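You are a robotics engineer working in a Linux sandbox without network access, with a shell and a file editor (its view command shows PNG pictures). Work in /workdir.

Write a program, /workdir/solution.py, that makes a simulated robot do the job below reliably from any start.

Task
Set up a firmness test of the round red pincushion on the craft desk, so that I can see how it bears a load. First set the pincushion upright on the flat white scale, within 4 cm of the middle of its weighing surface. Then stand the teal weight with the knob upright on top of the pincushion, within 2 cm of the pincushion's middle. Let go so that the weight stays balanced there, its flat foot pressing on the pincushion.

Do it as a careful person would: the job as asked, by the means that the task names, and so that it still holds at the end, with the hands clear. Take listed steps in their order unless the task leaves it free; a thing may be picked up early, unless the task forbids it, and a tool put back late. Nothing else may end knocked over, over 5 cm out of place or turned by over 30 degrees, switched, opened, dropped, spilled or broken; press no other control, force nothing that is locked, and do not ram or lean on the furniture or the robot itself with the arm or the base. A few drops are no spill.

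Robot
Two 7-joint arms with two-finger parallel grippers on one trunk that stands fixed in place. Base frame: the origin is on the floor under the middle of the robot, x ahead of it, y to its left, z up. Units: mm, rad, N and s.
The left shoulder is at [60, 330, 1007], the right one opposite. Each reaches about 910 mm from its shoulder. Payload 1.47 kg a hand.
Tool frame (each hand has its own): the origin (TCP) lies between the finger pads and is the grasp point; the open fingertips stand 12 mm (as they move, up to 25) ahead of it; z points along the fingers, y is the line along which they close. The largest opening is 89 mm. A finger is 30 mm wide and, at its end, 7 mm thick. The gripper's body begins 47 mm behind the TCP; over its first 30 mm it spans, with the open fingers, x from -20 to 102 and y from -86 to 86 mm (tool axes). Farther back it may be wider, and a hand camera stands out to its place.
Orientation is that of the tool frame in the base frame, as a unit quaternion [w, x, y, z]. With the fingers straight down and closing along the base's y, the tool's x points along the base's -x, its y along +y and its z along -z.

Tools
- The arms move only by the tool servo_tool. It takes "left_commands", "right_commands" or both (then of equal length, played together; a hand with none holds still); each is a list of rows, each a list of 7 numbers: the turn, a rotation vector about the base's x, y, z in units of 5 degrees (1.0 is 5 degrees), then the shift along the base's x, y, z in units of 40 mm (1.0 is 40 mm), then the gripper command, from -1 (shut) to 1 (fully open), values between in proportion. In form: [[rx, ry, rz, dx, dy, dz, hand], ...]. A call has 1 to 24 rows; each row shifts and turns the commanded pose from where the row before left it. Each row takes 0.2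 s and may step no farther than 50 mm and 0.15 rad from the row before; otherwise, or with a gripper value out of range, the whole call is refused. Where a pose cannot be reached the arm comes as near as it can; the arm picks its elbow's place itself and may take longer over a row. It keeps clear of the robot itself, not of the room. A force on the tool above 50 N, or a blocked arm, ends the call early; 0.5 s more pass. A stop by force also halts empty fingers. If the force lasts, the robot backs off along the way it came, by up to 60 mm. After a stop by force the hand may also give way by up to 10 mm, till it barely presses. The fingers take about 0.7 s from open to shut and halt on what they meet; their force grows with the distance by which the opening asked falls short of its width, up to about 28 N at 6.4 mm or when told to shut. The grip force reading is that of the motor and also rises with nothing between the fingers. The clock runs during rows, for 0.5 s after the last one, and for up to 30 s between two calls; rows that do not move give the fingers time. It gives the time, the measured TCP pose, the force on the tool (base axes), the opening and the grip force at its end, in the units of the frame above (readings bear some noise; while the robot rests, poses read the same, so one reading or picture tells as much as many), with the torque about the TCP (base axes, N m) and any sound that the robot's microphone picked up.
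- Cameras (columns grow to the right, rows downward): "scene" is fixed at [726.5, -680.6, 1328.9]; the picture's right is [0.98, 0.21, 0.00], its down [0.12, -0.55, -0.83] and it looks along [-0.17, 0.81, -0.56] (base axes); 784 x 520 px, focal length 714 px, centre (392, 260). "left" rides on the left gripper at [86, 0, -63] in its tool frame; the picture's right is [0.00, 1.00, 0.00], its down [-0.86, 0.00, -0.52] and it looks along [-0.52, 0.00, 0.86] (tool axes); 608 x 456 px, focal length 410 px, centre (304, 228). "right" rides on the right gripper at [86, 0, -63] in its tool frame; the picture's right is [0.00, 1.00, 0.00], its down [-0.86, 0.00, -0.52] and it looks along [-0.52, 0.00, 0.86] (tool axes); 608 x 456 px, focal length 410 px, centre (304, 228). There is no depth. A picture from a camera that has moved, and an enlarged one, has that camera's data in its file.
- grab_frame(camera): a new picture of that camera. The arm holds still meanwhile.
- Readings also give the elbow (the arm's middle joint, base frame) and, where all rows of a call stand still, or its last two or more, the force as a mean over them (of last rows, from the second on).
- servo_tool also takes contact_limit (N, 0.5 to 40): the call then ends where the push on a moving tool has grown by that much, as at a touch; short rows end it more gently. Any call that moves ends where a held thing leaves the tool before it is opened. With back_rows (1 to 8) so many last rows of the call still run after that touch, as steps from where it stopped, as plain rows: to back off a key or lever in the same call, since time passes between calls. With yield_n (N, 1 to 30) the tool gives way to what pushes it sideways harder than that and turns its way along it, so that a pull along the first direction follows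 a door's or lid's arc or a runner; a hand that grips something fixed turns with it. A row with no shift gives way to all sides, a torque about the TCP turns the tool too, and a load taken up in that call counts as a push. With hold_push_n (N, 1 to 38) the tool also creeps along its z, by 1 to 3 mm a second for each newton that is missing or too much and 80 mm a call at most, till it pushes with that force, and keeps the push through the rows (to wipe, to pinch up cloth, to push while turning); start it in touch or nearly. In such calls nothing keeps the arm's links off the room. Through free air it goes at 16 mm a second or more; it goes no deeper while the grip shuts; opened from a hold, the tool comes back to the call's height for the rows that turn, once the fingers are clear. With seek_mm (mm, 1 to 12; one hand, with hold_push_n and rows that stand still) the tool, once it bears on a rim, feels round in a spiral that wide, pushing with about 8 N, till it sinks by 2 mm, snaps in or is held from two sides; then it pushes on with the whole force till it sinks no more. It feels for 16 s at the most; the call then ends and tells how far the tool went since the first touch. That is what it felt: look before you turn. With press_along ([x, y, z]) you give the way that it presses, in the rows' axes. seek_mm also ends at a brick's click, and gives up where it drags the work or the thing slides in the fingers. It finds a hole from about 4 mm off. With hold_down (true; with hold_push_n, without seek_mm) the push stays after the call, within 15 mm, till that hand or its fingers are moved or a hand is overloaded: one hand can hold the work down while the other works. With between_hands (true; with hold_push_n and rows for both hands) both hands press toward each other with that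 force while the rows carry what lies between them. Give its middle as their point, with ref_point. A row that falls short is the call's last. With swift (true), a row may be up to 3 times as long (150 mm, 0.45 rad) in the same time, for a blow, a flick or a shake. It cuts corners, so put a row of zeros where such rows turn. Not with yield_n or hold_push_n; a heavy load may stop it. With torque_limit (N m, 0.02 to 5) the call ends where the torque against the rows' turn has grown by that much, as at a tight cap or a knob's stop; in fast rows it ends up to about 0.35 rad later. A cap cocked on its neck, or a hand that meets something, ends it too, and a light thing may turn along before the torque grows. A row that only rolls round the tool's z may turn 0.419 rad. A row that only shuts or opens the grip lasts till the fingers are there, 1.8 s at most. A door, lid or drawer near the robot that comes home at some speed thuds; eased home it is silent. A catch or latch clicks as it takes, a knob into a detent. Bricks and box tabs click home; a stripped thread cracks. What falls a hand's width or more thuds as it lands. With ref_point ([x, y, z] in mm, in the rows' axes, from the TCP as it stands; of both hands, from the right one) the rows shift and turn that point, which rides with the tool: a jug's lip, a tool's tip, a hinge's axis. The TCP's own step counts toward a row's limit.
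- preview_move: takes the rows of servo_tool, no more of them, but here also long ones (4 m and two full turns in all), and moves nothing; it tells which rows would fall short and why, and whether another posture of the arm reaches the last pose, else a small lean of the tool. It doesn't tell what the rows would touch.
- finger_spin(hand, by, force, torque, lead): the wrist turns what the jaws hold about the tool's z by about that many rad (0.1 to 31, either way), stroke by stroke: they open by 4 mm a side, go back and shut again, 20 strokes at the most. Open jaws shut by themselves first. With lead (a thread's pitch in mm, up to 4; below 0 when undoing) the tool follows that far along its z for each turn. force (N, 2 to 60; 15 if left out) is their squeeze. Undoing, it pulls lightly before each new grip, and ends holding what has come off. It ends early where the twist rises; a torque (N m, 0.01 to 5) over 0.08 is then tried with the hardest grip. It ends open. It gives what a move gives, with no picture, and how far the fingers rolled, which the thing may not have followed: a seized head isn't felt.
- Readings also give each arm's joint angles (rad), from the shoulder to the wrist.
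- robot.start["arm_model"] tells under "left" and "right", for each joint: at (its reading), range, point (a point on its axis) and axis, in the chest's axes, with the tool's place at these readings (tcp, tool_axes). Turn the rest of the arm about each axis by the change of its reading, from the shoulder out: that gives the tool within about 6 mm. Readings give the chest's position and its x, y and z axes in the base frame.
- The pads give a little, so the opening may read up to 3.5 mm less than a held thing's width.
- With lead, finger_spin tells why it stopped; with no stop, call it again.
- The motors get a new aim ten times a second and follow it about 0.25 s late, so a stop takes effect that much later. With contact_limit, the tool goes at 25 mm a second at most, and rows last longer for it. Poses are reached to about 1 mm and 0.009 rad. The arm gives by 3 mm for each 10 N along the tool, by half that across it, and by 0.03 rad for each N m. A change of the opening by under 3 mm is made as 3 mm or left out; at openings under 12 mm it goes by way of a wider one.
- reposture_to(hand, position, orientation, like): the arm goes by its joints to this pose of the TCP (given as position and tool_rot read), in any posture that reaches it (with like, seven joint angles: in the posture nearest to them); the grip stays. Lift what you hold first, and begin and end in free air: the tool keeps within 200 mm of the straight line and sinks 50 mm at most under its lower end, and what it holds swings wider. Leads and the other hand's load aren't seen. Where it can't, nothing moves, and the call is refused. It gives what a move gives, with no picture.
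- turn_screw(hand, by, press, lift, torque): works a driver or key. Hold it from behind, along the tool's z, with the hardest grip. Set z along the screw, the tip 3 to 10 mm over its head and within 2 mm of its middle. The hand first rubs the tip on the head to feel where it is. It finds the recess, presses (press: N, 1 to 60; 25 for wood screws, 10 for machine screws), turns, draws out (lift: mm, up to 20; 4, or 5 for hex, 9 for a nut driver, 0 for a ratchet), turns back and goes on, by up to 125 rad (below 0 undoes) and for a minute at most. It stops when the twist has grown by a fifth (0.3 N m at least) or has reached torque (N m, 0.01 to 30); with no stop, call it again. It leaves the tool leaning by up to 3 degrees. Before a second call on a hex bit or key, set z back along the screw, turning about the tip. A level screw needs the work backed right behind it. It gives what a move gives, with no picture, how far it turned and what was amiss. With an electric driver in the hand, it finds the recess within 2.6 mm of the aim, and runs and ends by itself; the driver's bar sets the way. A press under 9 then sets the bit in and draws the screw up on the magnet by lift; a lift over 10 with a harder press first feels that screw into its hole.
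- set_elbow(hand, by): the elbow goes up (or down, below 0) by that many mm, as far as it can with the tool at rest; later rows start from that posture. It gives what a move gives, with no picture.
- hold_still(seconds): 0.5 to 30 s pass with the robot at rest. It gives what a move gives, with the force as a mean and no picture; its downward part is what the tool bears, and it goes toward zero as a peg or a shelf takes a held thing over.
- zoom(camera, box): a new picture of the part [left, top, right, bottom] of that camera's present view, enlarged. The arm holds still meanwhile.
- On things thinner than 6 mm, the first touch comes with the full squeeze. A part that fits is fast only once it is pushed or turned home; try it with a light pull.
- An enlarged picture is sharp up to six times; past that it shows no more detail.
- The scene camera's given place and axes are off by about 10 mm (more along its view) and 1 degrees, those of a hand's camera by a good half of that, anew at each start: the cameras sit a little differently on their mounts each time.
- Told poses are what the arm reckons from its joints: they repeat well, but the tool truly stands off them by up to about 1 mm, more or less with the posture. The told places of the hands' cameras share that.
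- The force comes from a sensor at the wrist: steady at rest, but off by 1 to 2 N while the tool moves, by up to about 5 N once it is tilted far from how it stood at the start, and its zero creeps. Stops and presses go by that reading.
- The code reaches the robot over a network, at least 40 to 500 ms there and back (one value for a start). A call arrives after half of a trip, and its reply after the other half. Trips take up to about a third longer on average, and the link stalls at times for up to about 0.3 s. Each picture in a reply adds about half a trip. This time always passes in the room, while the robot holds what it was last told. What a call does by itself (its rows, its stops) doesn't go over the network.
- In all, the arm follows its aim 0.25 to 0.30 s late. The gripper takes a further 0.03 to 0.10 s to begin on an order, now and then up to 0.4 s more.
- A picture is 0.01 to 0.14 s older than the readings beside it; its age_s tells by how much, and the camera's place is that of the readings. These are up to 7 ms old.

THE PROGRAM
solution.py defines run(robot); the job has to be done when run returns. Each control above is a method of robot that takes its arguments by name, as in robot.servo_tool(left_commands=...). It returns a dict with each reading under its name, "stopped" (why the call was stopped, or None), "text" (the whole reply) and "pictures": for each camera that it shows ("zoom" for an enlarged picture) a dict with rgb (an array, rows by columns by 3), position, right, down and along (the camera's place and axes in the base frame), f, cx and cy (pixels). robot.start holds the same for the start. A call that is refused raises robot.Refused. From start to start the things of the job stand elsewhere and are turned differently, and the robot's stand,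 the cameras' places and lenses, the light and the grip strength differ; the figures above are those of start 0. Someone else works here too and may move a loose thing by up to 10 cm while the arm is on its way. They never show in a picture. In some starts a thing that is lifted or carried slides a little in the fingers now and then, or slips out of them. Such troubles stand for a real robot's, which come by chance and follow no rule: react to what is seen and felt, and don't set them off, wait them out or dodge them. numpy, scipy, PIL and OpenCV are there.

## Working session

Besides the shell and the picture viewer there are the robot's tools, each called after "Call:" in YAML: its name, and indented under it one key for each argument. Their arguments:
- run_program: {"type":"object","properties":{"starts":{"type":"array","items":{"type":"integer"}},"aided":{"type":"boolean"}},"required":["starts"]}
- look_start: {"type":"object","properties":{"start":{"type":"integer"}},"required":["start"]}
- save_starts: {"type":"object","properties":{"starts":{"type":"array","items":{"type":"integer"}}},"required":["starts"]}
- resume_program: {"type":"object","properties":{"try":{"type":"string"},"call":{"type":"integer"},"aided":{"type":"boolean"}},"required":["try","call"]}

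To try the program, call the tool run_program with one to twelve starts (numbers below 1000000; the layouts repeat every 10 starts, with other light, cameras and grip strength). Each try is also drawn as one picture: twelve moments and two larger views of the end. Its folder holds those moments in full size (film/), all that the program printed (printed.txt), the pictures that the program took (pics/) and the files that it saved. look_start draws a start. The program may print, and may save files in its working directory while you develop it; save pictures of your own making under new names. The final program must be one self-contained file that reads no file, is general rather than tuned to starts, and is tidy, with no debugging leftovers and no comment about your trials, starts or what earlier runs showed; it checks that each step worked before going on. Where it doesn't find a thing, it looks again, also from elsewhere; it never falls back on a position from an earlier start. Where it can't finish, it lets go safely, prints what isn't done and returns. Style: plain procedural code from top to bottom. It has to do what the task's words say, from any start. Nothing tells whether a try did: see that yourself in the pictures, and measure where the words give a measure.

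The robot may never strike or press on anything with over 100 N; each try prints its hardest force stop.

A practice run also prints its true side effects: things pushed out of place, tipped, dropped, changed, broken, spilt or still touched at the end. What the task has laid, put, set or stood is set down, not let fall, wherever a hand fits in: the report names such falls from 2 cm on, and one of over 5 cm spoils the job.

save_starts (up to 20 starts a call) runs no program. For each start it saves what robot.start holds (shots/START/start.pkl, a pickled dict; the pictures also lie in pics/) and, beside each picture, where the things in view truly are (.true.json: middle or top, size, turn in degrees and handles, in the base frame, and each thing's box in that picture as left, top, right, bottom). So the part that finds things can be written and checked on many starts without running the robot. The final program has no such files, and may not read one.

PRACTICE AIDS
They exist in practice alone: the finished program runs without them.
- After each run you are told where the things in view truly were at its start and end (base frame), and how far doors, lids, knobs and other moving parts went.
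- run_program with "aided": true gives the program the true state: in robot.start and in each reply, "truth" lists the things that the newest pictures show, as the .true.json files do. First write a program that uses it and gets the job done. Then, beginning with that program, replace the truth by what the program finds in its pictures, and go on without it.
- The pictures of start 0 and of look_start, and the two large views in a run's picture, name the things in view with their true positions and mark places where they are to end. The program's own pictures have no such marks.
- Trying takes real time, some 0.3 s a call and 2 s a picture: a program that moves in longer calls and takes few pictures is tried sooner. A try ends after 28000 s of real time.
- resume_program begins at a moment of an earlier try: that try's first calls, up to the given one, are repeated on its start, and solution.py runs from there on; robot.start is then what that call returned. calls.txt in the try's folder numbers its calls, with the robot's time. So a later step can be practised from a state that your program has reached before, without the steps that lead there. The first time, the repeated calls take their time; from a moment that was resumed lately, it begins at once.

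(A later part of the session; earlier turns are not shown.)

Call:
run_program:
  starts: [1,2,3,4,5,6,7,8,9,10]
  aided: true

```text
start 1: the program ran to its end; ended at 96 s after 77 calls; force stops 0; side effects: weight was pushed out of place; picture: runs/005_start1/film.png
truly, at the start (base frame, mm): pincushion middle [867.0, -17.0, 784.0], turned 11.0 degrees; yarn scale pan top [700.0, 295.0, 778.0], turned -180.0 degrees; pattern weight middle [633.0, 153.0, 779.0], turned -106.0 degrees; yarn scale tare button middle [645.0, 399.0, 779.0], slid to -0.0 (shut 0.0, open 2.0); yarn scale middle [700.0, 313.0, 769.0], turned -180.0 degrees; pattern weight middle [700.0, -57.0, 779.0], turned 0.0 degrees
truly, at the end (base frame, mm): pincushion middle [701.0, 296.0, 802.0], turned 40.0 degrees; pattern weight middle [633.0, 153.0, 779.0], turned -106.0 degrees; pattern weight middle [701.0, 297.0, 845.0], turned 22.0 degrees; yarn scale tare button middle [645.0, 399.0, 779.0], slid to -0.0 (shut 0.0, open 2.0)
truly, parts that move: yarn scale tare button slides from 0 (shut) to 2 (open) mm: -0 at the start, -0 to -0 on the way, -0 at the end
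.3, -0.4] t 67.8 None
  look back2 c [701. 296. 778.] 0 w [707. -40. 760.] 0 pan [700. 295. 778.]
TRANSFER w ('left', 25) False
go left [655. -10. 944.] err [1.3 0.  0.3] 0.004 w 88.8 0.0 F [0.3, 0.3, 0.1] t 70.4 None
  look 150 c [701. 296. 778.] 0 w [707. -40. 760.] 0 pan [700. 295. 778.]
go left [689. -30. 858.] err [-1.  -0.7  0.5] 0.006 w 50.1 0.0 F [0.4, -0.2, -0.2] t 72.5 None
  look 55 c [701. 296. 778.] 0 w [707. -40. 760.] 0 pan [700. 295. 778.]
go left [710. -42. 808.] err [-0.1  0.1 -0.1] 0.01 w 50.1 0.0 F [-0.3, -0.4, 0.1] t 74.1 None
  look 0 c [701. 296. 778.] 0 w [707. -40. 760.] 0 pan [700. 295. 778.]
go left [710. -42. 808.] err [-0.4  0.   0.1] 0.005 w 18.8 27.8 F [-0.1, -0.3, 0.1] t 75.8 None
go left [710. -42. 808.] err [ 0.5 -0.2  0.1] 0.005 w 18.8 27.6 F [-0.6, 0.2, 0.3] t 76.7 None
  look shut c [701. 296. 778.] 0 w [708. -40. 760.] 0 pan [700. 295. 778.]
go left [710. -42. 899.] err [-0.5  1.2 -0.7] 0.008 w 18.8 28.3 F [0.1, -0.1, -2.0] t 79.1 None
  look lift c [701. 296. 778.] 0 w [707. -39. 850.] 1 pan [700. 295. 778.]
go left [663. 298. 899.] err [ 0.7 -0.6 -0.8] 0.001 w 18.8 28.3 F [0.0, 0.1, -1.9] t 83.8 None
  look near c [701. 296. 778.] 0 w [662. 297. 850.] 0 pan [700. 295. 778.]
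  offset in hand [ 1.  -0.6 -0.2]
go left [703. 296. 886.] err [-0.1 -0.3  0.2] 0.001 w 18.8 28.0 F [-0.1, 0.1, -2.1] t 85.5 None
  look over c [701. 296. 778.] 0 w [700. 297. 838.] 0 pan [700. 295. 778.]
go left [703. 296. 862.] err [-0.3 -0.2 11.3] 0.001 w 18.8 27.3 F [0.0, -0.1, -1.9] t 87.9 stopped in row 7 (left hand): the force on the tool changed by as much as was asked; the commanded pose now lies on the row's line, as far along as the tool got
  look down c [701. 296. 778.] 0 w [700. 296. 826.] 0 pan [700. 295. 778.]
  touch at [-0.3 -0.2 -0.7]
go left [703. 296. 874.] err [0.6 0.1 0.7] 0.001 w 50.1 0.0 F [0.2, -0.2, -0.1] t 89.5 None
go left [677. 298. 928.] err [-0.3  0.1 -0.6] 0.001 w 50.1 0.0 F [0.0, 0.0, -0.4] t 91.0 None
  look back c [701. 296. 778.] 0 w [701. 297. 826.] 0 pan [700. 295. 778.]
go left [ 639.  300. 1009.] err [-0.4  0.   0.3] 0.008 w 88.8 0.1 F [0.1, 0.0, 0.1] t 92.6 None
  look back2 c [701. 296. 778.] 0 w [701. 297. 826.] 0 pan [700. 295. 778.]
DONE
go left [ 639.  300. 1010.] err [ 0.4 -0.4  0.3] 0.002 w 88.8 0.2 F [0.2, -0.1, -0.1] t 93.7 None
go left [ 360.  250. 1085.] err [ 0.   0.5 -0.2] 0.006 w 88.8 0.1 F [0.1, 0.0, -0.3] t 96.0 None
  look end c [701. 296. 778.] 0 w [701. 297. 826.] 0 pan [700. 295. 778.]

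start 2: the program ran to its end; ended at 62 s after 55 calls; force stops 0; side effects: none; picture: runs/005_start2/film.png
truly, at the start (base frame, mm): pincushion middle [868.0, -145.0, 784.0], turned -10.0 degrees; yarn scale pan top [630.0, 132.0, 778.0], turned -180.0 degrees; pattern weight middle [601.0, -18.0, 779.0], turned -166.0 degrees; yarn scale tare button middle [575.0, 236.0, 779.0], slid to -0.0 (shut 0.0, open 2.0); yarn scale middle [630.0, 150.0, 769.0], turned -180.0 degrees; pattern weight middle [630.0, -220.0, 779.0], turned 0.0 degrees
truly, at the end (base frame, mm): pincushion middle [630.0, 132.0, 802.0], turned 17.0 degrees; pattern weight middle [630.0, 131.0, 845.0], turned -148.0 degrees; yarn scale tare button middle [575.0, 236.0, 779.0], slid to -0.0 (shut 0.0, open 2.0); pattern weight middle [630.0, -220.0, 779.0], turned 0.0 degrees; yarn scale middle [630.0, 150.0, 769.0], turned -180.0 degrees
truly, parts that move: yarn scale tare button slides from 0 (shut) to 2 (open) mm: -0 at the start, -0 to -0 on the way, -0 at the end
.0, 0.1] t 36.4 None
go right [ 360. -250. 1085.] err [-0.6  1.3 -0.6] 0.008 w 88.8 0.0 F [0.0, 0.0, 0.4] t 39.0 None
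go left [550.  15. 944.] err [ 0.7 -0.6 -0.1] 0.005 w 88.8 0.0 F [0.3, -0.4, 0.1] t 41.4 None
  look 150 c [630. 132. 778.] 0 w [601. -18. 760.] 0 pan [630. 132. 778.]
go left [584.  -7. 858.] err [-0.2  1.  -0.2] 0.004 w 49.9 0.1 F [-0.3, 0.0, 0.1] t 43.2 None
  look 55 c [630. 132. 778.] 0 w [601. -18. 760.] 0 pan [630. 132. 778.]
go left [604. -20. 808.] err [ 0.2 -0.7  0.1] 0.006 w 49.9 0.0 F [-0.3, -0.3, 0.0] t 44.5 None
  look 0 c [630. 132. 778.] 0 w [601. -18. 760.] 0 pan [630. 132. 778.]
go left [604. -20. 808.] err [-0.2 -0.3  0.4] 0.003 w 19.9 27.7 F [-0.6, -0.9, 0.3] t 45.5 None
go left [604. -20. 808.] err [-0.2 -0.1  0.3] 0.005 w 19.9 28.0 F [-1.1, -0.1, 1.4] t 46.3 None
  look shut c [630. 132. 778.] 0 w [601. -18. 760.] 0 pan [630. 132. 778.]
go left [604. -20. 899.] err [-0.6  0.5 -0.2] 0.007 w 19.9 28.3 F [-0.1, -0.1, -1.7] t 48.4 None
  look lift c [630. 132. 778.] 0 w [600. -18. 851.] 0 pan [630. 132. 778.]
go left [594. 144. 899.] err [-0.3 -0.4 -0.3] 0.002 w 19.9 27.3 F [-0.4, -0.3, -2.0] t 50.9 None
  look near c [630. 132. 778.] 0 w [591. 146. 850.] 0 pan [630. 132. 778.]
  offset in hand [-0.1  1.  -0.7]
go left [633. 130. 887.] err [0.6 1.  0. ] 0.002 w 19.9 27.7 F [-0.4, 0.0, -1.5] t 52.3 None
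  look over c [630. 132. 778.] 0 w [631. 132. 838.] 0 pan [630. 132. 778.]
go left [633. 130. 863.] err [-0.3  0.4 12.2] 0.001 w 19.9 27.8 F [-0.2, 0.1, -1.7] t 54.2 stopped in row 6 (left hand): the force on the tool changed by as much as was asked; the commanded pose now lies on the row's line, as far along as the tool got
  look down c [630. 132. 778.] 0 w [630. 131. 826.] 0 pan [630. 132. 778.]
  touch at [-0.3  0.4  0.2]
go left [633. 130. 875.] err [ 0.1 -0.1  0.2] 0.001 w 49.9 0.1 F [-0.4, 0.1, 0.2] t 55.7 None
go left [609. 139. 929.] err [-0.   0.7 -0.8] 0.002 w 49.9 0.2 F [-0.1, -0.1, 0.0] t 57.3 None
  look back c [630. 132. 778.] 0 w [630. 131. 826.] 0 pan [630. 132. 778.]
go left [ 573.  151. 1011.] err [ 0.2 -0.6  0.3] 0.004 w 88.8 0.0 F [-0.2, 0.0, -0.2] t 58.6 None
  look back2 c [630. 132. 778.] 0 w [630. 131. 826.] 0 pan [630. 132. 778.]
DONE
go left [ 573.  151. 1011.] err [ 0.2 -0.1 -0.3] 0.002 w 88.8 0.0 F [-0.3, 0.1, -0.2] t 59.6 None
go left [ 360.  250. 1085.] err [-1.3  0.2  0.5] 0.01 w 88.8 0.0 F [-0.3, 0.1, -0.2] t 61.6 None
  look end c [630. 132. 778.] 0 w [630. 131. 826.] 0 pan [630. 132. 778.]

start 3: the program ran to its end; ended at 107 s after 68 calls; force stops 0; side effects: none; picture: runs/005_start3/film.png
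truly, at the start (base frame, mm): pincushion middle [805.0, -59.0, 784.0], turned 144.0 degrees; yarn scale pan top [700.0, 136.0, 778.0], turned -180.0 degrees; pattern weight middle [678.0, -306.0, 779.0], turned 64.0 degrees; pattern weight middle [700.0, -216.0, 779.0], turned 0.0 degrees; yarn scale tare button middle [645.0, 240.0, 779.0], slid to -0.0 (shut 0.0, open 2.0); yarn scale middle [700.0, 154.0, 769.0], turned -180.0 degrees
truly, at the end (base frame, mm): pincushion middle [701.0, 135.0, 802.0], turned 165.0 degrees; pattern weight middle [701.0, 135.0, 845.0], turned 103.0 degrees; yarn scale tare button middle [645.0, 240.0, 779.0], slid to -0.0 (shut 0.0, open 2.0)
truly, parts that move: yarn scale tare button slides from 0 (shut) to 2 (open) mm: -0 at the start, -0 to -0 on the way, -0 at the end
7. -286.  760.] 0 pan [700. 136. 778.]
TRANSFER w ('right', 30) False
go right [ 603. -291.  938.] err [ 0.  -0.7 -0.2] 0.005 w 88.4 0.1 F [-0.2, -0.2, -0.3] t 70.3 None
  look 150 c [701. 135. 778.] 0 w [ 677. -286.  760.] 0 pan [700. 136. 778.]
go right [ 650. -288.  856.] err [ 0.1 -1.   0.3] 0.003 w 50.3 0.0 F [0.3, -0.1, 0.4] t 73.1 None
  look 55 c [701. 135. 778.] 0 w [ 677. -286.  760.] 0 pan [700. 136. 778.]
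go right [ 677. -286.  808.] err [0.5 1.1 0.2] 0.004 w 50.3 0.1 F [0.0, -0.2, -0.1] t 75.5 None
  look 0 c [701. 135. 778.] 0 w [ 677. -286.  760.] 0 pan [700. 136. 778.]
go right [ 677. -286.  808.] err [-0.9  0.6  0.1] 0.004 w 18.4 25.1 F [0.1, -0.1, -0.2] t 78.0 None
go right [ 677. -286.  808.] err [ 0.8 -0.2  0.1] 0.004 w 18.4 24.9 F [-0.9, 0.2, 0.5] t 79.4 None
  look shut c [701. 135. 778.] 0 w [ 678. -286.  760.] 0 pan [700. 136. 778.]
go right [ 677. -286.  899.] err [-0.8 -0.8 -0.3] 0.004 w 18.4 25.1 F [0.2, 0.0, -2.2] t 82.5 None
  look lift c [701. 135. 778.] 0 w [ 677. -287.  851.] 0 pan [700. 136. 778.]
go right [670. 112. 899.] err [ 1.8  1.  -1. ] 0.006 w 18.4 24.5 F [0.2, 0.0, -1.6] t 88.2 None
  look near c [701. 135. 778.] 0 w [672. 114. 850.] 0 pan [700. 136. 778.]
  offset in hand [ 0.7  0.9 -0. ]
go right [701. 134. 886.] err [-0.6 -0.2  0.8] 0.003 w 18.4 24.1 F [-0.2, -0.1, -1.3] t 90.5 None
  look over c [701. 135. 778.] 0 w [700. 134. 838.] 0 pan [700. 136. 778.]
go right [701. 134. 862.] err [ 0.2  0.7 11.9] 0.005 w 18.4 25.0 F [-0.3, -0.1, -0.6] t 93.7 stopped in row 7 (right hand): the force on the tool changed by as much as was asked; the commanded pose now lies on the row's line, as far along as the tool got
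  look down c [701. 135. 778.] 0 w [701. 135. 826.] 0 pan [700. 136. 778.]
  touch at [ 0.2  0.7 -0.1]
go right [701. 135. 874.] err [ 0.  -0.5  0.2] 0.009 w 50.0 0.1 F [-0.1, 0.0, 0.1] t 96.2 None
go right [677. 117. 926.] err [-0.5 -1.  -0.6] 0.008 w 50.0 0.1 F [-0.1, -0.3, -0.2] t 98.0 None
  look back c [701. 135. 778.] 0 w [701. 135. 826.] 0 pan [700. 136. 778.]
go right [ 640.   91. 1004.] err [-0.3  0.7  0.4] 0.002 w 88.7 0.0 F [-0.1, 0.2, 0.2] t 100.5 None
  look back2 c [701. 135. 778.] 0 w [701. 135. 826.] 0 pan [700. 136. 778.]
DONE
go right [ 640.   92. 1004.] err [ 0.4 -0.1 -0.3] 0.002 w 88.7 0.1 F [-0.1, 0.0, 0.2] t 102.4 None
go right [ 360. -250. 1085.] err [-0.8 -0.5 -0.2] 0.005 w 88.7 0.2 F [0.0, 0.2, 0.0] t 105.9 None
  look end c [701. 135. 778.] 0 w [701. 135. 826.] 0 pan [700. 136. 778.]

start 4: the program ran to its end; ended at 162 s after 209 calls; force stops 0; side effects: none; picture: runs/005_start4/film.png
truly, at the start (base frame, mm): pincushion middle [556.0, 737.0, 784.0], turned -38.0 degrees; yarn scale pan top [452.0, 638.0, 778.0], turned -135.0 degrees; pattern weight middle [501.0, 325.0, 779.0], turned 146.0 degrees; yarn scale middle [439.0, 651.0, 769.0], turned -135.0 degrees; yarn scale tare button middle [340.0, 673.0, 779.0], slid to -0.0 (shut 0.0, open 2.0); pattern weight middle [701.0, 389.0, 779.0], turned 45.0 degrees
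truly, at the end (base frame, mm): pincushion middle [556.0, 737.0, 784.0], turned -38.0 degrees; yarn scale pan top [452.0, 638.0, 778.0], turned -135.0 degrees; pattern weight middle [501.0, 325.0, 779.0], turned 146.0 degrees; yarn scale middle [439.0, 651.0, 769.0], turned -135.0 degrees; pattern weight middle [701.0, 389.0, 779.0], turned 45.0 degrees; yarn scale tare button middle [340.0, 673.0, 779.0], slid to -0.0 (shut 0.0, open 2.0)
truly, parts that move: yarn scale tare button slides from 0 (shut) to 2 (open) mm: -0 at the start, -0 to -0 on the way, -0 at the end
 638. 778.]
go left [ 353.  330. 1214.] err [  49.8   39.2 -135.9] 2.412 w 88.8 0.0 F [-0.3, 0.3, 0.0] t 140.9 None
  look back2 c [556. 737. 760.] 0 w [701. 389. 760.] 0 pan [452. 638. 778.]
TRANSFER c ('left', 25) False
go left [507. 697. 924.] err [-104.2 -327.4  154.4] 2.433 w 88.8 0.0 F [-0.3, 0.2, 0.1] t 142.2 None
  look 150 c [556. 737. 760.] 0 w [701. 389. 760.] 0 pan [452. 638. 778.]
go left [538. 722. 837.] err [-135.2 -352.9  240.5] 2.433 w 88.8 0.1 F [-0.3, 0.4, 0.2] t 143.4 None
  look 55 c [556. 737. 760.] 0 w [701. 389. 760.] 0 pan [452. 638. 778.]
go left [556. 737. 788.] err [-153.2 -367.6  290.3] 2.433 w 88.8 0.1 F [-0.3, 0.4, 0.0] t 145.6 None
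  look 0 c [556. 737. 760.] 0 w [701. 389. 760.] 0 pan [452. 638. 778.]
go left [556. 737. 788.] err [-153.2 -367.6  290.3] 2.433 w 58.0 0.1 F [-0.4, 0.3, 0.0] t 147.5 None
go left [556. 737. 788.] err [-153.2 -367.6  290.3] 2.433 w 58.0 0.0 F [-0.5, 0.4, 0.1] t 148.4 None
  look shut c [556. 737. 760.] 0 w [701. 389. 760.] 0 pan [452. 638. 778.]
go left [556. 737. 836.] err [-153.2 -367.6  242.3] 2.433 w 58.0 0.0 F [-0.3, 0.4, 0.1] t 150.7 None
  look lift c [556. 737. 760.] 0 w [701. 389. 760.] 0 pan [452. 638. 778.]
go left [420. 613. 831.] err [ -17.1 -243.4  247.3] 2.412 w 58.0 0.0 F [-0.3, 0.4, 0.1] t 151.9 None
  look near c [556. 737. 760.] 0 w [701. 389. 760.] 0 pan [452. 638. 778.]
  offset in hand [ 153.2  367.6 -290.3]
go left [ 299.  270. 1108.] err [104.  99. -30.] 2.412 w 58.0 0.1 F [-0.3, 0.5, 0.1] t 153.2 None
  look over c [556. 737. 760.] 0 w [701. 389. 760.] 0 pan [452. 638. 778.]
go left [ 299.  270. 1084.] err [104.  99.  -6.] 2.412 w 58.0 0.1 F [-0.3, 0.4, 0.1] t 155.5 None
  look down c [556. 737. 760.] 0 w [701. 389. 760.] 0 pan [452. 638. 778.]
  touch at [104.  99. -18.]
go left [ 403.  369. 1078.] err [0. 0. 0.] 2.412 w 88.8 0.1 F [-0.3, 0.4, 0.2] t 157.2 None
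go left [ 383.  354. 1132.] err [ 19.9  15.7 -54.4] 2.412 w 88.8 0.1 F [-0.2, 0.4, 0.1] t 158.2 None
  look back c [556. 737. 760.] 0 w [701. 389. 760.] 0 pan [452. 638. 778.]
go left [ 353.  330. 1214.] err [  49.8   39.2 -135.9] 2.412 w 88.8 0.0 F [-0.3, 0.7, 0.2] t 159.5 None
  look back2 c [556. 737. 760.] 0 w [701. 389. 760.] 0 pan [452. 638. 778.]
go left [ 403.  369. 1078.] err [0. 0. 0.] 0.0 w 88.8 0.1 F [-0.4, 0.6, 0.1] t 160.8 None
go left [ 360.  250. 1085.] err [ 42.8 119.4  -7. ] 1.727 w 88.8 0.1 F [-0.2, 0.5, 0.3] t 161.7 None
  look end c [556. 737. 760.] 0 w [701. 389. 760.] 0 pan [452. 638. 778.]

start 5: the program ran to its end; ended at 78 s after 53 calls; force stops 0; side effects: none; picture: runs/005_start5/film.png
truly, at the start (base frame, mm): pincushion middle [805.0, -96.0, 784.0], turned 111.0 degrees; yarn scale pan top [844.0, 82.0, 778.0], turned -180.0 degrees; pattern weight middle [667.0, -269.0, 779.0], turned -148.0 degrees
truly, at the end (base frame, mm): pincushion middle [845.0, 82.0, 802.0], turned 123.0 degrees; pattern weight middle [845.0, 81.0, 845.0], turned -121.0 degrees
truly, parts that move: yarn scale tare button slides from 0 (shut) to 2 (open) mm: -0 at the start, -0 to -0 on the way, -0 at the end; pin tin lid turns from 0 (shut) to 105 (open) degrees: -0 at the start, -0 to -0 on the way, -0 at the end
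[845.  82. 778.] 0 w [ 667. -269.  760.] 0 pan [844.  82. 778.]
TRANSFER w ('left', 45) False
go left [ 586. -190.  913.] err [-0.2  0.5  0.3] 0.004 w 88.5 0.1 F [-0.3, -0.6, -0.3] t 45.0 None
  look 150 c [845.  82. 778.] 0 w [ 667. -269.  760.] 0 pan [844.  82. 778.]
go left [ 634. -237.  846.] err [-0.2 -0.8  1.4] 0.003 w 49.5 0.1 F [-0.1, -0.1, 0.0] t 47.3 None
  look 55 c [845.  82. 778.] 0 w [ 667. -269.  760.] 0 pan [844.  82. 778.]
go left [ 662. -264.  807.] err [ 0.5  1.3 -0.7] 0.002 w 49.5 0.1 F [-0.3, 0.5, -0.3] t 50.0 None
  look 0 c [845.  82. 778.] 0 w [ 667. -269.  760.] 0 pan [844.  82. 778.]
go left [ 662. -264.  807.] err [-0.5  0.2  0.1] 0.005 w 19.2 27.6 F [-0.2, -0.3, -0.1] t 52.0 None
go left [ 662. -264.  807.] err [-0.4  0.4  0.1] 0.005 w 19.2 27.9 F [-0.6, 0.4, -0.4] t 53.0 None
  look shut c [845.  82. 778.] 0 w [ 667. -269.  760.] 0 pan [844.  82. 778.]
go left [ 662. -264.  898.] err [ 0.6  0.1 -1.4] 0.009 w 19.2 28.1 F [0.0, -0.2, -2.0] t 55.8 None
  look lift c [845.  82. 778.] 0 w [ 668. -269.  850.] 0 pan [844.  82. 778.]
go left [808.  94. 898.] err [ 0.7 -1.1  1.9] 0.008 w 19.2 28.2 F [0.2, 0.2, -1.9] t 61.9 None
  look near c [845.  82. 778.] 0 w [816.  91. 853.] 1 pan [844.  82. 778.]
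  offset in hand [0.7 0.5 0.1]
go left [838.  84. 885.] err [ 0.5  1.4 -0.3] 0.007 w 19.2 28.0 F [-0.2, 0.2, -2.0] t 64.5 None
  look over c [845.  82. 778.] 0 w [845.  83. 838.] 1 pan [844.  82. 778.]
go left [838.  84. 861.] err [ 0.3 -0.5 12. ] 0.003 w 19.2 27.8 F [-0.2, 0.0, -0.7] t 67.1 stopped in row 7 (left hand): the force on the tool changed by as much as was asked; the commanded pose now lies on the row's line, as far along as the tool got
  look down c [845.  82. 778.] 0 w [845.  81. 826.] 0 pan [844.  82. 778.]
  touch at [ 0.3 -0.5  0. ]
go left [838.  83. 873.] err [0.  0.1 0.4] 0.008 w 49.5 0.1 F [-0.3, -0.1, -0.2] t 68.7 None
go left [797.  96. 916.] err [-0.3  0.7  0.2] 0.005 w 49.5 0.0 F [-0.4, 0.1, 0.0] t 70.4 None
  look back c [845.  82. 778.] 0 w [845.  81. 826.] 0 pan [844.  82. 778.]
go left [737. 115. 979.] err [-0.3 -0.2 -0.1] 0.007 w 88.8 0.0 F [-0.3, 0.6, -0.2] t 72.5 None
  look back2 c [845.  82. 778.] 0 w [845.  81. 826.] 0 pan [844.  82. 778.]
DONE
go left [736. 115. 979.] err [ 0.4  0.1 -0.3] 0.0 w 88.5 0.0 F [-0.3, 0.1, 0.0] t 73.9 None
go left [ 360.  250. 1085.] err [-0.6  0.4  0. ] 0.006 w 88.5 0.0 F [-0.3, 0.4, -0.2] t 77.0 None
  look end c [845.  82. 778.] 0 w [845.  81. 826.] 0 pan [844.  82. 778.]

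start 6: the program ran to its end; ended at 125 s after 103 calls; force stops 0; side effects: none; picture: runs/005_start6/film.png
truly, at the start (base frame, mm): pincushion middle [841.0, -79.0, 784.0], turned 115.0 degrees; yarn scale pan top [824.0, 132.0, 778.0], turned -180.0 degrees; pattern weight middle [770.0, -298.0, 779.0], turned 138.0 degrees; yarn scale tare button middle [769.0, 236.0, 779.0], slid to -0.0 (shut 0.0, open 2.0); yarn scale middle [824.0, 150.0, 769.0], turned -180.0 degrees
truly, at the end (base frame, mm): pincushion middle [820.0, 137.0, 802.0], turned 136.0 degrees; yarn scale pan top [819.0, 138.0, 778.0], turned -175.0 degrees; pattern weight middle [821.0, 136.0, 845.0], turned -173.0 degrees
truly, parts that move: yarn scale tare button slides from 0 (shut) to 2 (open) mm: -0 at the start, -0 to -0 on the way, -0 at the end
.2, -0.4, -0.1] t 92.9 None
go right [ 360. -250. 1085.] err [ 0.1 -0.3  0.4] 0.01 w 88.7 0.0 F [-0.2, -0.2, -0.3] t 95.4 None
go left [609. -26. 944.] err [ 0.  -0.3  0.9] 0.002 w 88.7 0.1 F [0.2, 0.3, 0.2] t 98.8 None
  look 150 c [820. 137. 778.] 0 w [660. -59. 760.] 0 pan [819. 138. 778.]
go left [643. -48. 858.] err [-0.   0.4 -0.2] 0.002 w 50.0 0.0 F [0.5, 0.0, 0.3] t 100.8 None
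  look 55 c [820. 137. 778.] 0 w [660. -59. 760.] 0 pan [819. 138. 778.]
go left [663. -61. 808.] err [0.1 0.4 0.5] 0.003 w 50.0 0.0 F [0.7, 0.1, 0.0] t 102.5 None
  look 0 c [820. 137. 778.] 0 w [660. -59. 760.] 0 pan [819. 138. 778.]
go left [663. -61. 808.] err [-0.5 -0.2  0.2] 0.005 w 18.4 20.2 F [1.3, 1.0, 1.8] t 104.9 None
go left [663. -61. 808.] err [-0.4 -1.1  0.2] 0.003 w 18.4 21.4 F [-0.1, 1.3, 2.6] t 105.8 None
  look shut c [820. 137. 778.] 0 w [659. -59. 760.] 0 pan [819. 138. 778.]
go left [663. -61. 899.] err [ 1.2  0.8 -0.6] 0.004 w 18.4 20.6 F [0.2, 0.1, -1.7] t 108.2 None
  look lift c [820. 137. 778.] 0 w [660. -58. 850.] 0 pan [819. 138. 778.]
go left [783. 146. 899.] err [-0.4 -0.2 -1.2] 0.004 w 18.4 21.0 F [0.2, 0.1, -2.0] t 111.5 None
  look near c [820. 137. 778.] 0 w [779. 148. 849.] 0 pan [819. 138. 778.]
  offset in hand [-1.1  1.2 -0.8]
go left [824. 135. 887.] err [-0.1  1.   0.5] 0.004 w 18.4 21.0 F [0.3, -0.1, -1.8] t 113.0 None
  look over c [820. 137. 778.] 0 w [820. 137. 838.] 0 pan [819. 138. 778.]
go left [824. 135. 863.] err [ 0.5 -0.6 11.4] 0.002 w 18.4 21.1 F [0.2, 0.5, -1.6] t 115.3 stopped in row 7 (left hand): the force on the tool changed by as much as was asked; the commanded pose now lies on the row's line, as far along as the tool got
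  look down c [820. 137. 778.] 0 w [821. 136. 826.] 0 pan [819. 138. 778.]
  touch at [ 0.5 -0.6 -0.6]
go left [824. 134. 874.] err [0.  0.1 0.4] 0.006 w 50.0 0.1 F [0.3, 0.1, 0.2] t 117.1 None
go left [800. 141. 929.] err [-0.3  0.2 -0.3] 0.003 w 50.0 0.0 F [0.1, 0.4, 0.3] t 118.7 None
  look back c [820. 137. 778.] 0 w [821. 136. 826.] 0 pan [819. 138. 778.]
go left [ 763.  150. 1010.] err [ 0.5  0.1 -0. ] 0.003 w 88.7 0.0 F [0.2, 0.0, 0.0] t 121.0 None
  look back2 c [820. 137. 778.] 0 w [821. 136. 826.] 0 pan [819. 138. 778.]
DONE
go left [ 764.  150. 1010.] err [-0.1  0.1  0. ] 0.0 w 88.7 0.0 F [0.1, -0.1, 0.0] t 122.1 None
go left [ 360.  250. 1085.] err [ 0.1  0.9 -0.4] 0.009 w 88.7 0.1 F [0.4, -0.1, -0.1] t 125.0 None
  look end c [820. 137. 778.] 0 w [821. 136. 826.] 0 pan [819. 138. 778.]

start 7: the program ran to its end; ended at 64 s after 53 calls; force stops 0; side effects: none; picture: runs/005_start7/film.png
truly, at the start (base frame, mm): pincushion middle [764.0, -108.0, 784.0], turned 48.0 degrees; yarn scale pan top [750.0, 54.0, 778.0], turned -180.0 degrees; pattern weight middle [667.0, -200.0, 779.0], turned 163.0 degrees; pattern weight middle [750.0, -298.0, 779.0], turned 0.0 degrees; yarn scale tare button middle [695.0, 158.0, 779.0], slid to -0.0 (shut 0.0, open 2.0); yarn scale middle [750.0, 72.0, 769.0], turned -180.0 degrees
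truly, at the end (base frame, mm): pincushion middle [751.0, 54.0, 802.0], turned 59.0 degrees; pattern weight middle [751.0, 54.0, 845.0], turned -177.0 degrees
truly, parts that move: yarn scale tare button slides from 0 (shut) to 2 (open) mm: -0 at the start, -0 to -0 on the way, -0 at the end
. 778.] 0 w [ 667. -200.  760.] 0 pan [750.  54. 778.]
TRANSFER w ('right', 30) False
go right [ 594. -216.  938.] err [ 0.1 -0.4  0.1] 0.009 w 88.8 0.2 F [0.1, -0.4, 0.5] t 36.8 None
  look 150 c [751.  54. 778.] 0 w [ 667. -200.  760.] 0 pan [750.  54. 778.]
go right [ 641. -206.  856.] err [0.6 0.9 0.7] 0.01 w 50.0 0.0 F [-0.1, -0.3, 0.1] t 39.6 None
  look 55 c [751.  54. 778.] 0 w [ 667. -200.  760.] 0 pan [750.  54. 778.]
go right [ 667. -200.  808.] err [ 0.2 -0.5 -0.5] 0.001 w 50.0 0.1 F [-0.2, 0.0, 0.8] t 41.1 None
  look 0 c [751.  54. 778.] 0 w [ 667. -200.  760.] 0 pan [750.  54. 778.]
go right [ 667. -200.  808.] err [0.5 0.4 0.5] 0.007 w 19.2 27.7 F [0.2, 0.0, 0.5] t 42.8 None
go right [ 667. -200.  808.] err [-0.2  0.1  0.6] 0.002 w 19.2 27.6 F [-1.1, 0.1, 2.0] t 44.5 None
  look shut c [751.  54. 778.] 0 w [ 666. -200.  760.] 0 pan [750.  54. 778.]
go right [ 667. -200.  899.] err [-0.3 -0.5 -1.5] 0.002 w 18.8 28.0 F [0.0, -0.3, -1.4] t 47.2 None
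  look lift c [751.  54. 778.] 0 w [ 666. -201.  849.] 0 pan [750.  54. 778.]
go right [717.  35. 899.] err [ 0.  -1.1 -0.3] 0.003 w 18.8 27.8 F [0.3, -0.3, -1.0] t 50.7 None
  look near c [751.  54. 778.] 0 w [717.  34. 850.] 0 pan [750.  54. 778.]
  offset in hand [ 0.   0.  -0.7]
go right [751.  54. 887.] err [ 0.4  0.4 -0.2] 0.004 w 18.8 27.8 F [-0.1, 0.0, -1.6] t 52.4 None
  look over c [751.  54. 778.] 0 w [751.  54. 838.] 0 pan [750.  54. 778.]
go right [751.  54. 863.] err [ 0.1  0.4 11.5] 0.003 w 18.8 27.8 F [0.2, 0.4, -0.9] t 54.7 stopped in row 7 (right hand): the force on the tool changed by as much as was asked; the commanded pose now lies on the row's line, as far along as the tool got
  look down c [751.  54. 778.] 0 w [751.  54. 826.] 0 pan [750.  54. 778.]
  touch at [ 0.1  0.4 -0.5]
go right [752.  55. 874.] err [0.4 0.  0.4] 0.006 w 50.0 0.1 F [0.0, 0.4, 0.4] t 56.3 None
go right [725.  40. 926.] err [-0.5  0.5  0.1] 0.004 w 50.0 0.0 F [0.1, 0.0, 0.0] t 58.0 None
  look back c [751.  54. 778.] 0 w [751.  54. 826.] 0 pan [750.  54. 778.]
go right [ 686.   18. 1004.] err [-0.4 -0.3 -0. ] 0.003 w 88.8 0.0 F [-0.1, -0.2, 0.0] t 59.7 None
  look back2 c [751.  54. 778.] 0 w [751.  54. 826.] 0 pan [750.  54. 778.]
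DONE
go right [ 686.   18. 1004.] err [ 0.3 -0.1 -0.4] 0.0 w 88.8 0.1 F [0.1, -0.3, -0.1] t 60.8 None
go right [ 360. -250. 1085.] err [-0.2  1.  -0.4] 0.009 w 88.8 0.0 F [-0.1, -0.3, -0.5] t 63.7 None
  look end c [751.  54. 778.] 0 w [751.  54. 826.] 0 pan [750.  54. 778.]

start 8: the program ran to its end; ended at 79 s after 58 calls; force stops 0; side effects: none; picture: runs/005_start8/film.png
truly, at the start (base frame, mm): pincushion middle [813.0, 66.0, 784.0], turned 149.0 degrees; yarn scale pan top [700.0, 223.0, 778.0], turned -180.0 degrees; pattern weight middle [707.0, -44.0, 779.0], turned -92.0 degrees; yarn scale tare button middle [645.0, 327.0, 779.0], slid to -0.0 (shut 0.0, open 2.0); yarn scale middle [700.0, 241.0, 769.0], turned -180.0 degrees; pattern weight middle [700.0, -129.0, 779.0], turned 0.0 degrees
truly, at the end (base frame, mm): pincushion middle [700.0, 224.0, 802.0], turned 158.0 degrees; yarn scale pan top [700.0, 223.0, 778.0], turned 180.0 degrees; pattern weight middle [701.0, 224.0, 845.0], turned -75.0 degrees; yarn scale tare button middle [645.0, 327.0, 779.0], slid to -0.0 (shut 0.0, open 2.0)
truly, parts that move: yarn scale tare button slides from 0 (shut) to 2 (open) mm: -0 at the start, -0 to -0 on the way, -0 at the end
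5. -14. 944.] err [-1.1 -0.2 -0.1] 0.004 w 49.6 0.1 F [0.1, -0.2, -0.1] t 48.6 None
TRANSFER w ('left', 25) False
go left [688.  31. 944.] err [ 0.9  0.5 -0.3] 0.005 w 88.8 0.1 F [0.1, 0.0, -0.2] t 49.7 None
  look 150 c [700. 224. 778.] 0 w [743.   5. 760.] 0 pan [700. 223. 778.]
go left [725.  14. 858.] err [ 0.2 -0.1 -0. ] 0.007 w 49.6 0.0 F [-0.3, -0.2, -0.2] t 52.1 None
  look 55 c [700. 224. 778.] 0 w [743.   5. 760.] 0 pan [700. 223. 778.]
go left [746.   4. 808.] err [-0.   0.2  0.4] 0.007 w 49.6 0.0 F [0.0, 0.1, 0.1] t 53.8 None
  look 0 c [700. 224. 778.] 0 w [743.   5. 760.] 0 pan [700. 223. 778.]
go left [746.   4. 808.] err [-0.4  0.3  0. ] 0.006 w 18.8 28.0 F [0.0, -0.4, -0.3] t 55.8 None
go left [746.   4. 808.] err [-0.4  0.2 -0.1] 0.004 w 18.8 27.4 F [0.1, -0.4, -0.3] t 56.8 None
  look shut c [700. 224. 778.] 0 w [744.   5. 760.] 0 pan [700. 223. 778.]
go left [746.   4. 899.] err [ 0.4 -0.3 -0.2] 0.005 w 18.8 27.9 F [-0.3, -0.2, -2.2] t 59.4 None
  look lift c [700. 224. 778.] 0 w [745.   4. 851.] 0 pan [700. 223. 778.]
go left [663. 230. 899.] err [ 0.4 -1.6 -0.3] 0.001 w 18.8 27.3 F [-0.2, -0.2, -2.0] t 63.9 None
  look near c [700. 224. 778.] 0 w [661. 229. 851.] 0 pan [700. 223. 778.]
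  offset in hand [ 0.8 -0.1  0.3]
go left [702. 224. 886.] err [-0.5  1.4  0.5] 0.002 w 18.8 27.1 F [-0.1, 0.1, -2.0] t 66.5 None
  look over c [700. 224. 778.] 0 w [700. 225. 839.] 0 pan [700. 223. 778.]
go left [702. 224. 862.] err [ 0.6 -0.3 11.6] 0.001 w 18.8 27.8 F [-0.4, -0.3, -2.2] t 68.9 stopped in row 7 (left hand): the force on the tool changed by as much as was asked; the commanded pose now lies on the row's line, as far along as the tool got
  look down c [700. 224. 778.] 0 w [701. 224. 826.] 0 pan [700. 223. 778.]
  touch at [ 0.6 -0.3 -0.4]
go left [703. 223. 873.] err [-0.1  0.1  0.2] 0.002 w 50.1 0.0 F [0.2, -0.3, 0.1] t 70.8 None
go left [678. 227. 928.] err [-0.6  0.7 -0.4] 0.001 w 50.1 0.0 F [-0.1, -0.3, -0.2] t 72.5 None
  look back c [700. 224. 778.] 0 w [701. 224. 826.] 0 pan [700. 223. 778.]
go left [ 640.  234. 1009.] err [ 0.  -0.2  0.6] 0.001 w 88.8 0.0 F [-0.1, 0.1, -0.1] t 74.4 None
  look back2 c [700. 224. 778.] 0 w [701. 224. 826.] 0 pan [700. 223. 778.]
DONE
go left [ 640.  234. 1010.] err [ 0.2 -0.1 -0.3] 0.0 w 88.8 0.1 F [-0.1, 0.0, -0.2] t 75.8 None
go left [ 360.  250. 1085.] err [-0.2  0.3 -0.6] 0.008 w 88.8 0.1 F [0.2, -0.2, -0.4] t 78.2 None
  look end c [700. 224. 778.] 0 w [701. 224. 826.] 0 pan [700. 223. 778.]

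start 9: the program ran to its end; ended at 79 s after 53 calls; force stops 0; side effects: none; picture: runs/005_start9/film.png
truly, at the start (base frame, mm): pincushion middle [898.0, -147.0, 784.0], turned 146.0 degrees; yarn scale pan top [748.0, 82.0, 778.0], turned -180.0 degrees; pattern weight middle [732.0, -356.0, 779.0], turned 171.0 degrees; yarn scale tare button middle [693.0, 186.0, 779.0], slid to -0.0 (shut 0.0, open 2.0); yarn scale middle [748.0, 100.0, 769.0], turned -180.0 degrees
truly, at the end (base frame, mm): pincushion middle [749.0, 80.0, 802.0], turned 165.0 degrees; pattern weight middle [749.0, 81.0, 845.0], turned -157.0 degrees
truly, parts that move: yarn scale tare button slides from 0 (shut) to 2 (open) mm: -0 at the start, -0 to -0 on the way, -0 at the end; pin tin lid turns from 0 (shut) to 105 (open) degrees: -0 at the start, -0 to -0 on the way, -0 at the end; bus tin lid turns from 0 (shut) to 105 (open) degrees: -0 at the start, -0 to -0 on the way, -0 at the end
. 778.] 0 w [ 732. -356.  760.] 0 pan [748.  82. 778.]
TRANSFER w ('right', 30) False
go right [ 658. -353.  938.] err [ 0.6 -0.6  0.1] 0.003 w 88.9 0.0 F [0.4, -0.6, 0.1] t 45.8 None
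  look 150 c [748.  80. 778.] 0 w [ 732. -356.  760.] 0 pan [748.  82. 778.]
go right [ 705. -355.  856.] err [ 0.5  1.3 -0.2] 0.004 w 49.8 0.0 F [0.1, 0.0, 0.2] t 48.1 None
  look 55 c [748.  80. 778.] 0 w [ 732. -356.  760.] 0 pan [748.  82. 778.]
go right [ 732. -356.  808.] err [ 0.  -0.6  0.4] 0.006 w 49.8 0.0 F [0.0, 0.4, 0.2] t 50.2 None
  look 0 c [748.  80. 778.] 0 w [ 732. -356.  760.] 0 pan [748.  82. 778.]
go right [ 732. -356.  808.] err [-0.3  0.7  0.4] 0.002 w 19.8 28.3 F [0.3, 0.4, 0.1] t 51.6 None
go right [ 732. -356.  808.] err [-0.3  0.   0.3] 0.001 w 19.8 27.7 F [-0.4, 1.3, 1.8] t 52.8 None
  look shut c [748.  80. 778.] 0 w [ 732. -355.  760.] 0 pan [748.  82. 778.]
go right [ 732. -356.  899.] err [-0.1 -0.4 -1.3] 0.001 w 19.8 27.7 F [-0.2, 0.3, -2.1] t 55.5 None
  look lift c [748.  80. 778.] 0 w [ 732. -356.  850.] 0 pan [748.  82. 778.]
go right [715.  60. 899.] err [ 0.1 -0.5  0.9] 0.006 w 19.8 27.8 F [-0.3, 0.0, -1.7] t 61.1 None
  look near c [748.  80. 778.] 0 w [714.  60. 852.] 0 pan [748.  82. 778.]
  offset in hand [-0.6  0.5  0.1]
go right [749.  80. 886.] err [0.3 0.4 1.5] 0.008 w 19.8 28.1 F [0.4, 0.2, -1.9] t 63.9 None
  look over c [748.  80. 778.] 0 w [749.  81. 839.] 0 pan [748.  82. 778.]
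go right [749.  80. 862.] err [ 0.8  0.4 11.8] 0.004 w 19.8 27.6 F [-0.1, 0.3, -1.7] t 66.7 stopped in row 7 (right hand): the force on the tool changed by as much as was asked; the commanded pose now lies on the row's line, as far along as the tool got
  look down c [749.  80. 778.] 0 w [749.  81. 826.] 0 pan [748.  82. 778.]
  touch at [ 0.8  0.4 -0.2]
go right [750.  80. 874.] err [-0.1 -0.2 -1. ] 0.001 w 50.2 0.1 F [0.3, -0.1, -0.2] t 69.5 None
go right [724.  65. 926.] err [-0.6 -0.5  0.6] 0.002 w 50.2 0.2 F [-0.1, 0.2, -0.4] t 71.3 None
  look back c [749.  80. 778.] 0 w [749.  81. 826.] 0 pan [748.  82. 778.]
go right [ 685.   42. 1004.] err [0.4 0.2 0.1] 0.001 w 88.9 0.0 F [0.6, -0.4, 0.1] t 73.4 None
  look back2 c [749.  80. 778.] 0 w [749.  81. 826.] 0 pan [748.  82. 778.]
DONE
go right [ 686.   42. 1004.] err [ 0.   0.  -0.5] 0.0 w 88.9 0.1 F [0.2, 0.1, 0.0] t 75.0 None
go right [ 360. -250. 1085.] err [ 0.   1.3 -0.1] 0.008 w 88.9 0.1 F [-0.3, 1.0, 0.2] t 78.3 None
  look end c [749.  80. 778.] 0 w [749.  81. 826.] 0 pan [748.  82. 778.]

start 10: the program ran to its end; ended at 115 s after 98 calls; force stops 0; side effects: none; picture: runs/005_start10/film.png
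truly, at the start (base frame, mm): pincushion middle [852.0, -33.0, 784.0], turned -71.0 degrees; yarn scale pan top [700.0, 115.0, 778.0], turned 180.0 degrees; pattern weight middle [618.0, -213.0, 779.0], turned 168.0 degrees; yarn scale tare button middle [645.0, 219.0, 779.0], slid to -0.0 (shut 0.0, open 2.0); pattern weight middle [700.0, -237.0, 779.0], turned 0.0 degrees; yarn scale middle [700.0, 133.0, 769.0], turned 180.0 degrees
truly, at the end (base frame, mm): pincushion middle [701.0, 115.0, 802.0], turned -70.0 degrees; yarn scale pan top [700.0, 115.0, 778.0], turned 180.0 degrees; pattern weight middle [701.0, 114.0, 845.0], turned -176.0 degrees; yarn scale tare button middle [645.0, 219.0, 779.0], slid to -0.0 (shut 0.0, open 2.0)
truly, parts that move: yarn scale tare button slides from 0 (shut) to 2 (open) mm: -0 at the start, -0 to -0 on the way, -0 at the end
0 None
  look lost c [701. 115. 778.] 0 w [643. -11. 760.] 0 pan [700. 115. 778.]
TRANSFER w ('left', 25) False
go left [591.  19. 944.] err [0.9 0.3 0.4] 0.007 w 88.5 0.0 F [0.5, 0.3, -0.2] t 90.5 None
  look 150 c [701. 115. 778.] 0 w [643. -11. 760.] 0 pan [700. 115. 778.]
go left [626.  -1. 858.] err [-0.1  0.4  0.6] 0.002 w 49.8 0.0 F [0.2, 0.0, 0.1] t 92.6 None
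  look 55 c [701. 115. 778.] 0 w [643. -11. 760.] 0 pan [700. 115. 778.]
go left [646. -13. 808.] err [ 0.3 -0.3 -0.6] 0.004 w 49.8 0.1 F [0.0, -0.4, 0.0] t 94.4 None
  look 0 c [701. 115. 778.] 0 w [643. -11. 760.] 0 pan [700. 115. 778.]
go left [646. -13. 808.] err [-0.3  0.2  1.3] 0.005 w 18.2 22.6 F [-0.8, -0.3, 1.9] t 96.2 None
go left [646. -13. 808.] err [-0.3  0.2  1.3] 0.006 w 18.2 22.2 F [-0.6, -0.4, 3.7] t 97.1 None
  look shut c [701. 115. 778.] 0 w [643. -10. 760.] 0 pan [700. 115. 778.]
go left [646. -13. 899.] err [ 0.2 -0.2 -1.9] 0.004 w 18.2 22.8 F [0.2, -0.4, -2.3] t 99.3 None
  look lift c [701. 115. 778.] 0 w [644. -10. 847.] 0 pan [700. 115. 778.]
go left [665. 127. 899.] err [ 0.3  0.2 -0.8] 0.007 w 18.2 22.8 F [-0.2, -0.2, -1.9] t 102.0 None
  look near c [701. 115. 778.] 0 w [663. 129. 849.] 0 pan [700. 115. 778.]
  offset in hand [ 0.4  0.8 -1.2]
go left [704. 113. 887.] err [ 0.5  0.8 -0.4] 0.005 w 18.2 22.9 F [-0.2, -0.4, -1.8] t 103.6 None
  look over c [701. 115. 778.] 0 w [701. 116. 838.] 0 pan [700. 115. 778.]
go left [704. 113. 863.] err [ 0.  -0.9 11.7] 0.005 w 18.2 23.0 F [0.3, -0.7, -1.6] t 105.9 stopped in row 7 (left hand): the force on the tool changed by as much as was asked; the commanded pose now lies on the row's line, as far along as the tool got
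  look down c [701. 115. 778.] 0 w [701. 114. 826.] 0 pan [700. 115. 778.]
  touch at [ 0.  -0.9 -0.3]
go left [704. 112. 875.] err [-0.5  0.6  0.1] 0.007 w 50.2 0.1 F [0.2, -0.2, -0.1] t 107.7 None
go left [679. 120. 929.] err [ 0.   0.5 -0.4] 0.009 w 50.2 0.1 F [0.1, 0.0, -0.7] t 109.2 None
  look back c [701. 115. 778.] 0 w [701. 114. 826.] 0 pan [700. 115. 778.]
go left [ 643.  132. 1011.] err [-0.2  0.1 -0.2] 0.009 w 88.9 0.1 F [-0.1, 0.1, -0.5] t 110.9 None
  look back2 c [701. 115. 778.] 0 w [701. 114. 826.] 0 pan [700. 115. 778.]
DONE
go left [ 643.  133. 1011.] err [ 0.6 -0.2  0.8] 0.003 w 88.9 0.0 F [0.0, -0.3, -0.1] t 112.1 None
go left [ 360.  250. 1085.] err [-0.8 -0.4 -0.2] 0.004 w 88.9 0.1 F [0.4, 0.1, -0.3] t 114.5 None
  look end c [701. 115. 778.] 0 w [701. 114. 826.] 0 pan [700. 115. 778.]
```

```bash
cd /workdir; head -14 runs/005_start4/printed.txt | cut -c1-170; echo; for i in 1 2 3 5 6 7 8 9 10; do echo == $i; grep -nE "TRANSFER|MOVED|lost|offset|touch at|left the|slip|leaves" runs/005_start$i/printed.txt | cut -c1-200 | tr '\n' '|' | cut -c1-900; echo; done; grep -n -B1 -A1 "pan \[819" runs/005_start6/printed.txt | head -8 | cut -c1-170
```

```text
go left [ 399.  359. 1078.] err [ 3.6 11.1 -0.7] 0.156 w 88.8 0.2 F [0.1, 0.0, 0.0] t 3.2 None
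go left [ 360.  250. 1085.] err [ 42.8 119.4  -7. ] 1.727 w 88.8 0.0 F [-0.1, 0.1, -0.1] t 4.2 None
  look park c [556. 737. 760.] 0 w [701. 389. 760.] 0 pan [452. 638. 778.]
go right [ 411. -118. 1041.] err [-0.5  0.  -0.9] 0.004 w 88.8 0.1 F [-0.2, -0.3, 0.1] t 7.7 None
go right [ 360. -250. 1085.] err [ 0.7 -1.1  0.6] 0.008 w 88.8 0.0 F [-0.2, -0.1, 0.4] t 10.9 None
  look park c [556. 737. 760.] 0 w [701. 389. 760.] 0 pan [452. 638. 778.]
TRANSFER c ('left', 25) False
go left [507. 697. 924.] err [-104.2 -327.4  154.4] 2.433 w 88.8 0.1 F [0.0, 0.1, -0.1] t 12.1 None
  look 150 c [556. 737. 760.] 0 w [701. 389. 760.] 0 pan [452. 638. 778.]
go left [538. 722. 837.] err [-135.2 -352.9  240.5] 2.433 w 88.8 0.0 F [0.0, 0.0, -0.2] t 13.4 None
  look 55 c [556. 737. 760.] 0 w [701. 389. 760.] 0 pan [452. 638. 778.]
go left [556. 737. 788.] err [-153.2 -367.6  290.3] 2.433 w 88.8 0.0 F [0.0, -0.1, -0.1] t 15.7 None
  look 0 c [556. 737. 760.] 0 w [701. 389. 760.] 0 pan [452. 638. 778.]
go left [556. 737. 788.] err [-153.2 -367.6  290.3] 2.433 w 58.0 0.1 F [0.0, 0.0, -0.2] t 17.6 None

== 1
7:TRANSFER c ('right', 45) True|21:  offset in hand [ 1.7  0.5 -1.2]|26:  touch at [-0.1  0.5  0.4]|32:TRANSFER c ('left', 25) False|48:  offset in hand [ -1.    0.2 -11.7]|53:  touch at [ 0.4  0.9 -0.2]|59:TRANSFER w ('left', 25) False|73:  offset in hand [ 1.  -0.6 -0.2]|78:  touch at [-0.3 -0.2 -0.7]|

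== 2
7:TRANSFER c ('right', 40) False|21:  offset in hand [ 1.3  0.7 -1.4]|26:  touch at [-0.1  0.   0.3]|32:TRANSFER w ('left', 25) False|48:  offset in hand [-0.1  1.  -0.7]|53:  touch at [-0.3  0.4  0.2]|

== 3
7:TRANSFER c ('right', 25) False|21:  offset in hand [-1.   2.6 -2.8]|26:  touch at [-0.4  1.4 -0.3]|32:TRANSFER w ('right', 30) False|44:go right [670. 112. 899.] err [   6.5 -358.1    1. ] 0.507 w 0.0 18.3 F [-0.3, -0.3, -0.4] t 65.0 stopped in row 4 (right hand): the held thing left the tool; the commanded pose is now the measured|45:  look lost c [701. 135. 778.] 0 w [ 677. -286.  760.] 0 pan [700. 136. 778.]|47:  look lost c [701. 135. 778.] 0 w [ 677. -286.  760.] 0 pan [700. 136. 778.]|48:TRANSFER w ('right', 30) False|62:  offset in hand [ 0.7  0.9 -0. ]|67:  touch at [ 0.2  0.7 -0.1]|

== 5
7:TRANSFER c ('left', 50) False|21:  offset in hand [ 1.2 -0.8 -0.7]|26:  touch at [ 0.4 -0.2  0.3]|32:TRANSFER w ('left', 45) False|46:  offset in hand [0.7 0.5 0.1]|51:  touch at [ 0.3 -0.5  0. ]|

== 6
7:TRANSFER c ('right', 35) True|21:  offset in hand [ 1.7  1.1 -1.5]|26:  touch at [ 0.2  0.  -0.4]|32:TRANSFER c ('left', 25) False|48:  offset in hand [0.9 0.3 0.8]|53:  touch at [ 0.2 -0.6 -0.5]|59:TRANSFER w ('right', 25) True|75:  offset in hand [0.4 0.4 1.1]|80:  touch at [0.2 0.6 0.5]|86:TRANSFER w ('left', 25) False|102:  offset in hand [-1.1  1.2 -0.8]|107:  touch at [ 0.5 -0.6 -0.6]|

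== 7
7:TRANSFER c ('right', 25) False|21:  offset in hand [ 1.8  0.9 -1.9]|26:  touch at [0.6 0.8 0.2]|32:TRANSFER w ('right', 30) False|46:  offset in hand [ 0.   0.  -0.7]|51:  touch at [ 0.1  0.4 -0.5]|

== 8
7:TRANSFER c ('left', 30) False|21:  offset in hand [ 0.8 -0.9 -1.4]|26:  touch at [ 0.   0.1 -0.1]|32:TRANSFER w ('left', 25) False|37:MOVED|39:TRANSFER w ('left', 25) False|53:  offset in hand [ 0.8 -0.1  0.3]|58:  touch at [ 0.6 -0.3 -0.4]|

== 9
7:TRANSFER c ('right', 45) False|21:  offset in hand [-0.4  3.1 -2.1]|26:  touch at [0.3 0.1 0.1]|32:TRANSFER w ('right', 30) False|46:  offset in hand [-0.6  0.5  0.1]|51:  touch at [ 0.8  0.4 -0.2]|

== 10
7:TRANSFER c ('right', 50) False|17:go right [852. -33. 836.] err [-0.7  0.  -2.7] 0.004 w 57.4 0.2 F [0.6, -0.2, 0.4] t 24.5 stopped in row 4 (right hand): the held thing left the tool; the commanded pose is now the measured one|18:  look lost c [852. -33. 760.] 0 w [ 618. -213.  760.] 0 pan [700. 115. 778.]|20:  look lost c [852. -34. 760.] 0 w [ 618. -213.  760.] 0 pan [700. 115. 778.]|21:TRANSFER c ('right', 50) False|35:  offset in hand [ 0.   0.1 -1.5]|40:  touch at [ 0.3 -0.3  0. ]|46:TRANSFER w ('left', 25) False|60:go left [665. 127. 899.] err [-3.700e+01 -2.791e+02  2.000e-01] 0.363 w 0.0 18.6 F [0.3, 0.0, 0.0] t 70.0 stopped in row 4 (left hand): the held thing left the tool; the commanded pose is now the m|61:  look lost c [701. 115. 778.] 0 w [ 620. -181.  760.] 0 pan [700. 115. 778.]|63:  look lost c [701. 115. 778.] 0 w [ 620. -181.  760.] 0 pan [700. 115. 778.]|64:TRANSFE

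42-go left [739.   0. 788.] err [ 0.7 -1.8 -1.4] 0.009 w 61.5 9.8 F [1.8, 3.3, 15.7] t 48.7 None
43:  look shut c [741.  -2. 760.] 0 w [ 770. -298.  760.] 0 pan [819. 138. 778.]
44-go left [739.   0. 836.] err [ -7.8  -1.6 -18.2] 0.028 w 60.4 6.6 F [0.3, -0.1, -0.7] t 51.7 None
45:  look lift c [733.  -2. 791.] 1 w [ 770. -298.  760.] 0 pan [819. 138. 778.]
46-go left [785. 142. 831.] err [0.6 0.5 0.2] 0.004 w 60.4 6.5 F [0.3, 0.3, -1.0] t 54.4 None
47:  look near c [786. 143. 804.] 1 w [ 770. -298.  760.] 0 pan [819. 138. 778.]
48-  offset in hand [0.9 0.3 0.8]
49-go left [818. 138. 817.] err [ 0.6 -0.3  0.6] 0.007 w 60.4 6.2 F [-0.1, -0.1, -0.3] t 55.9 None
```

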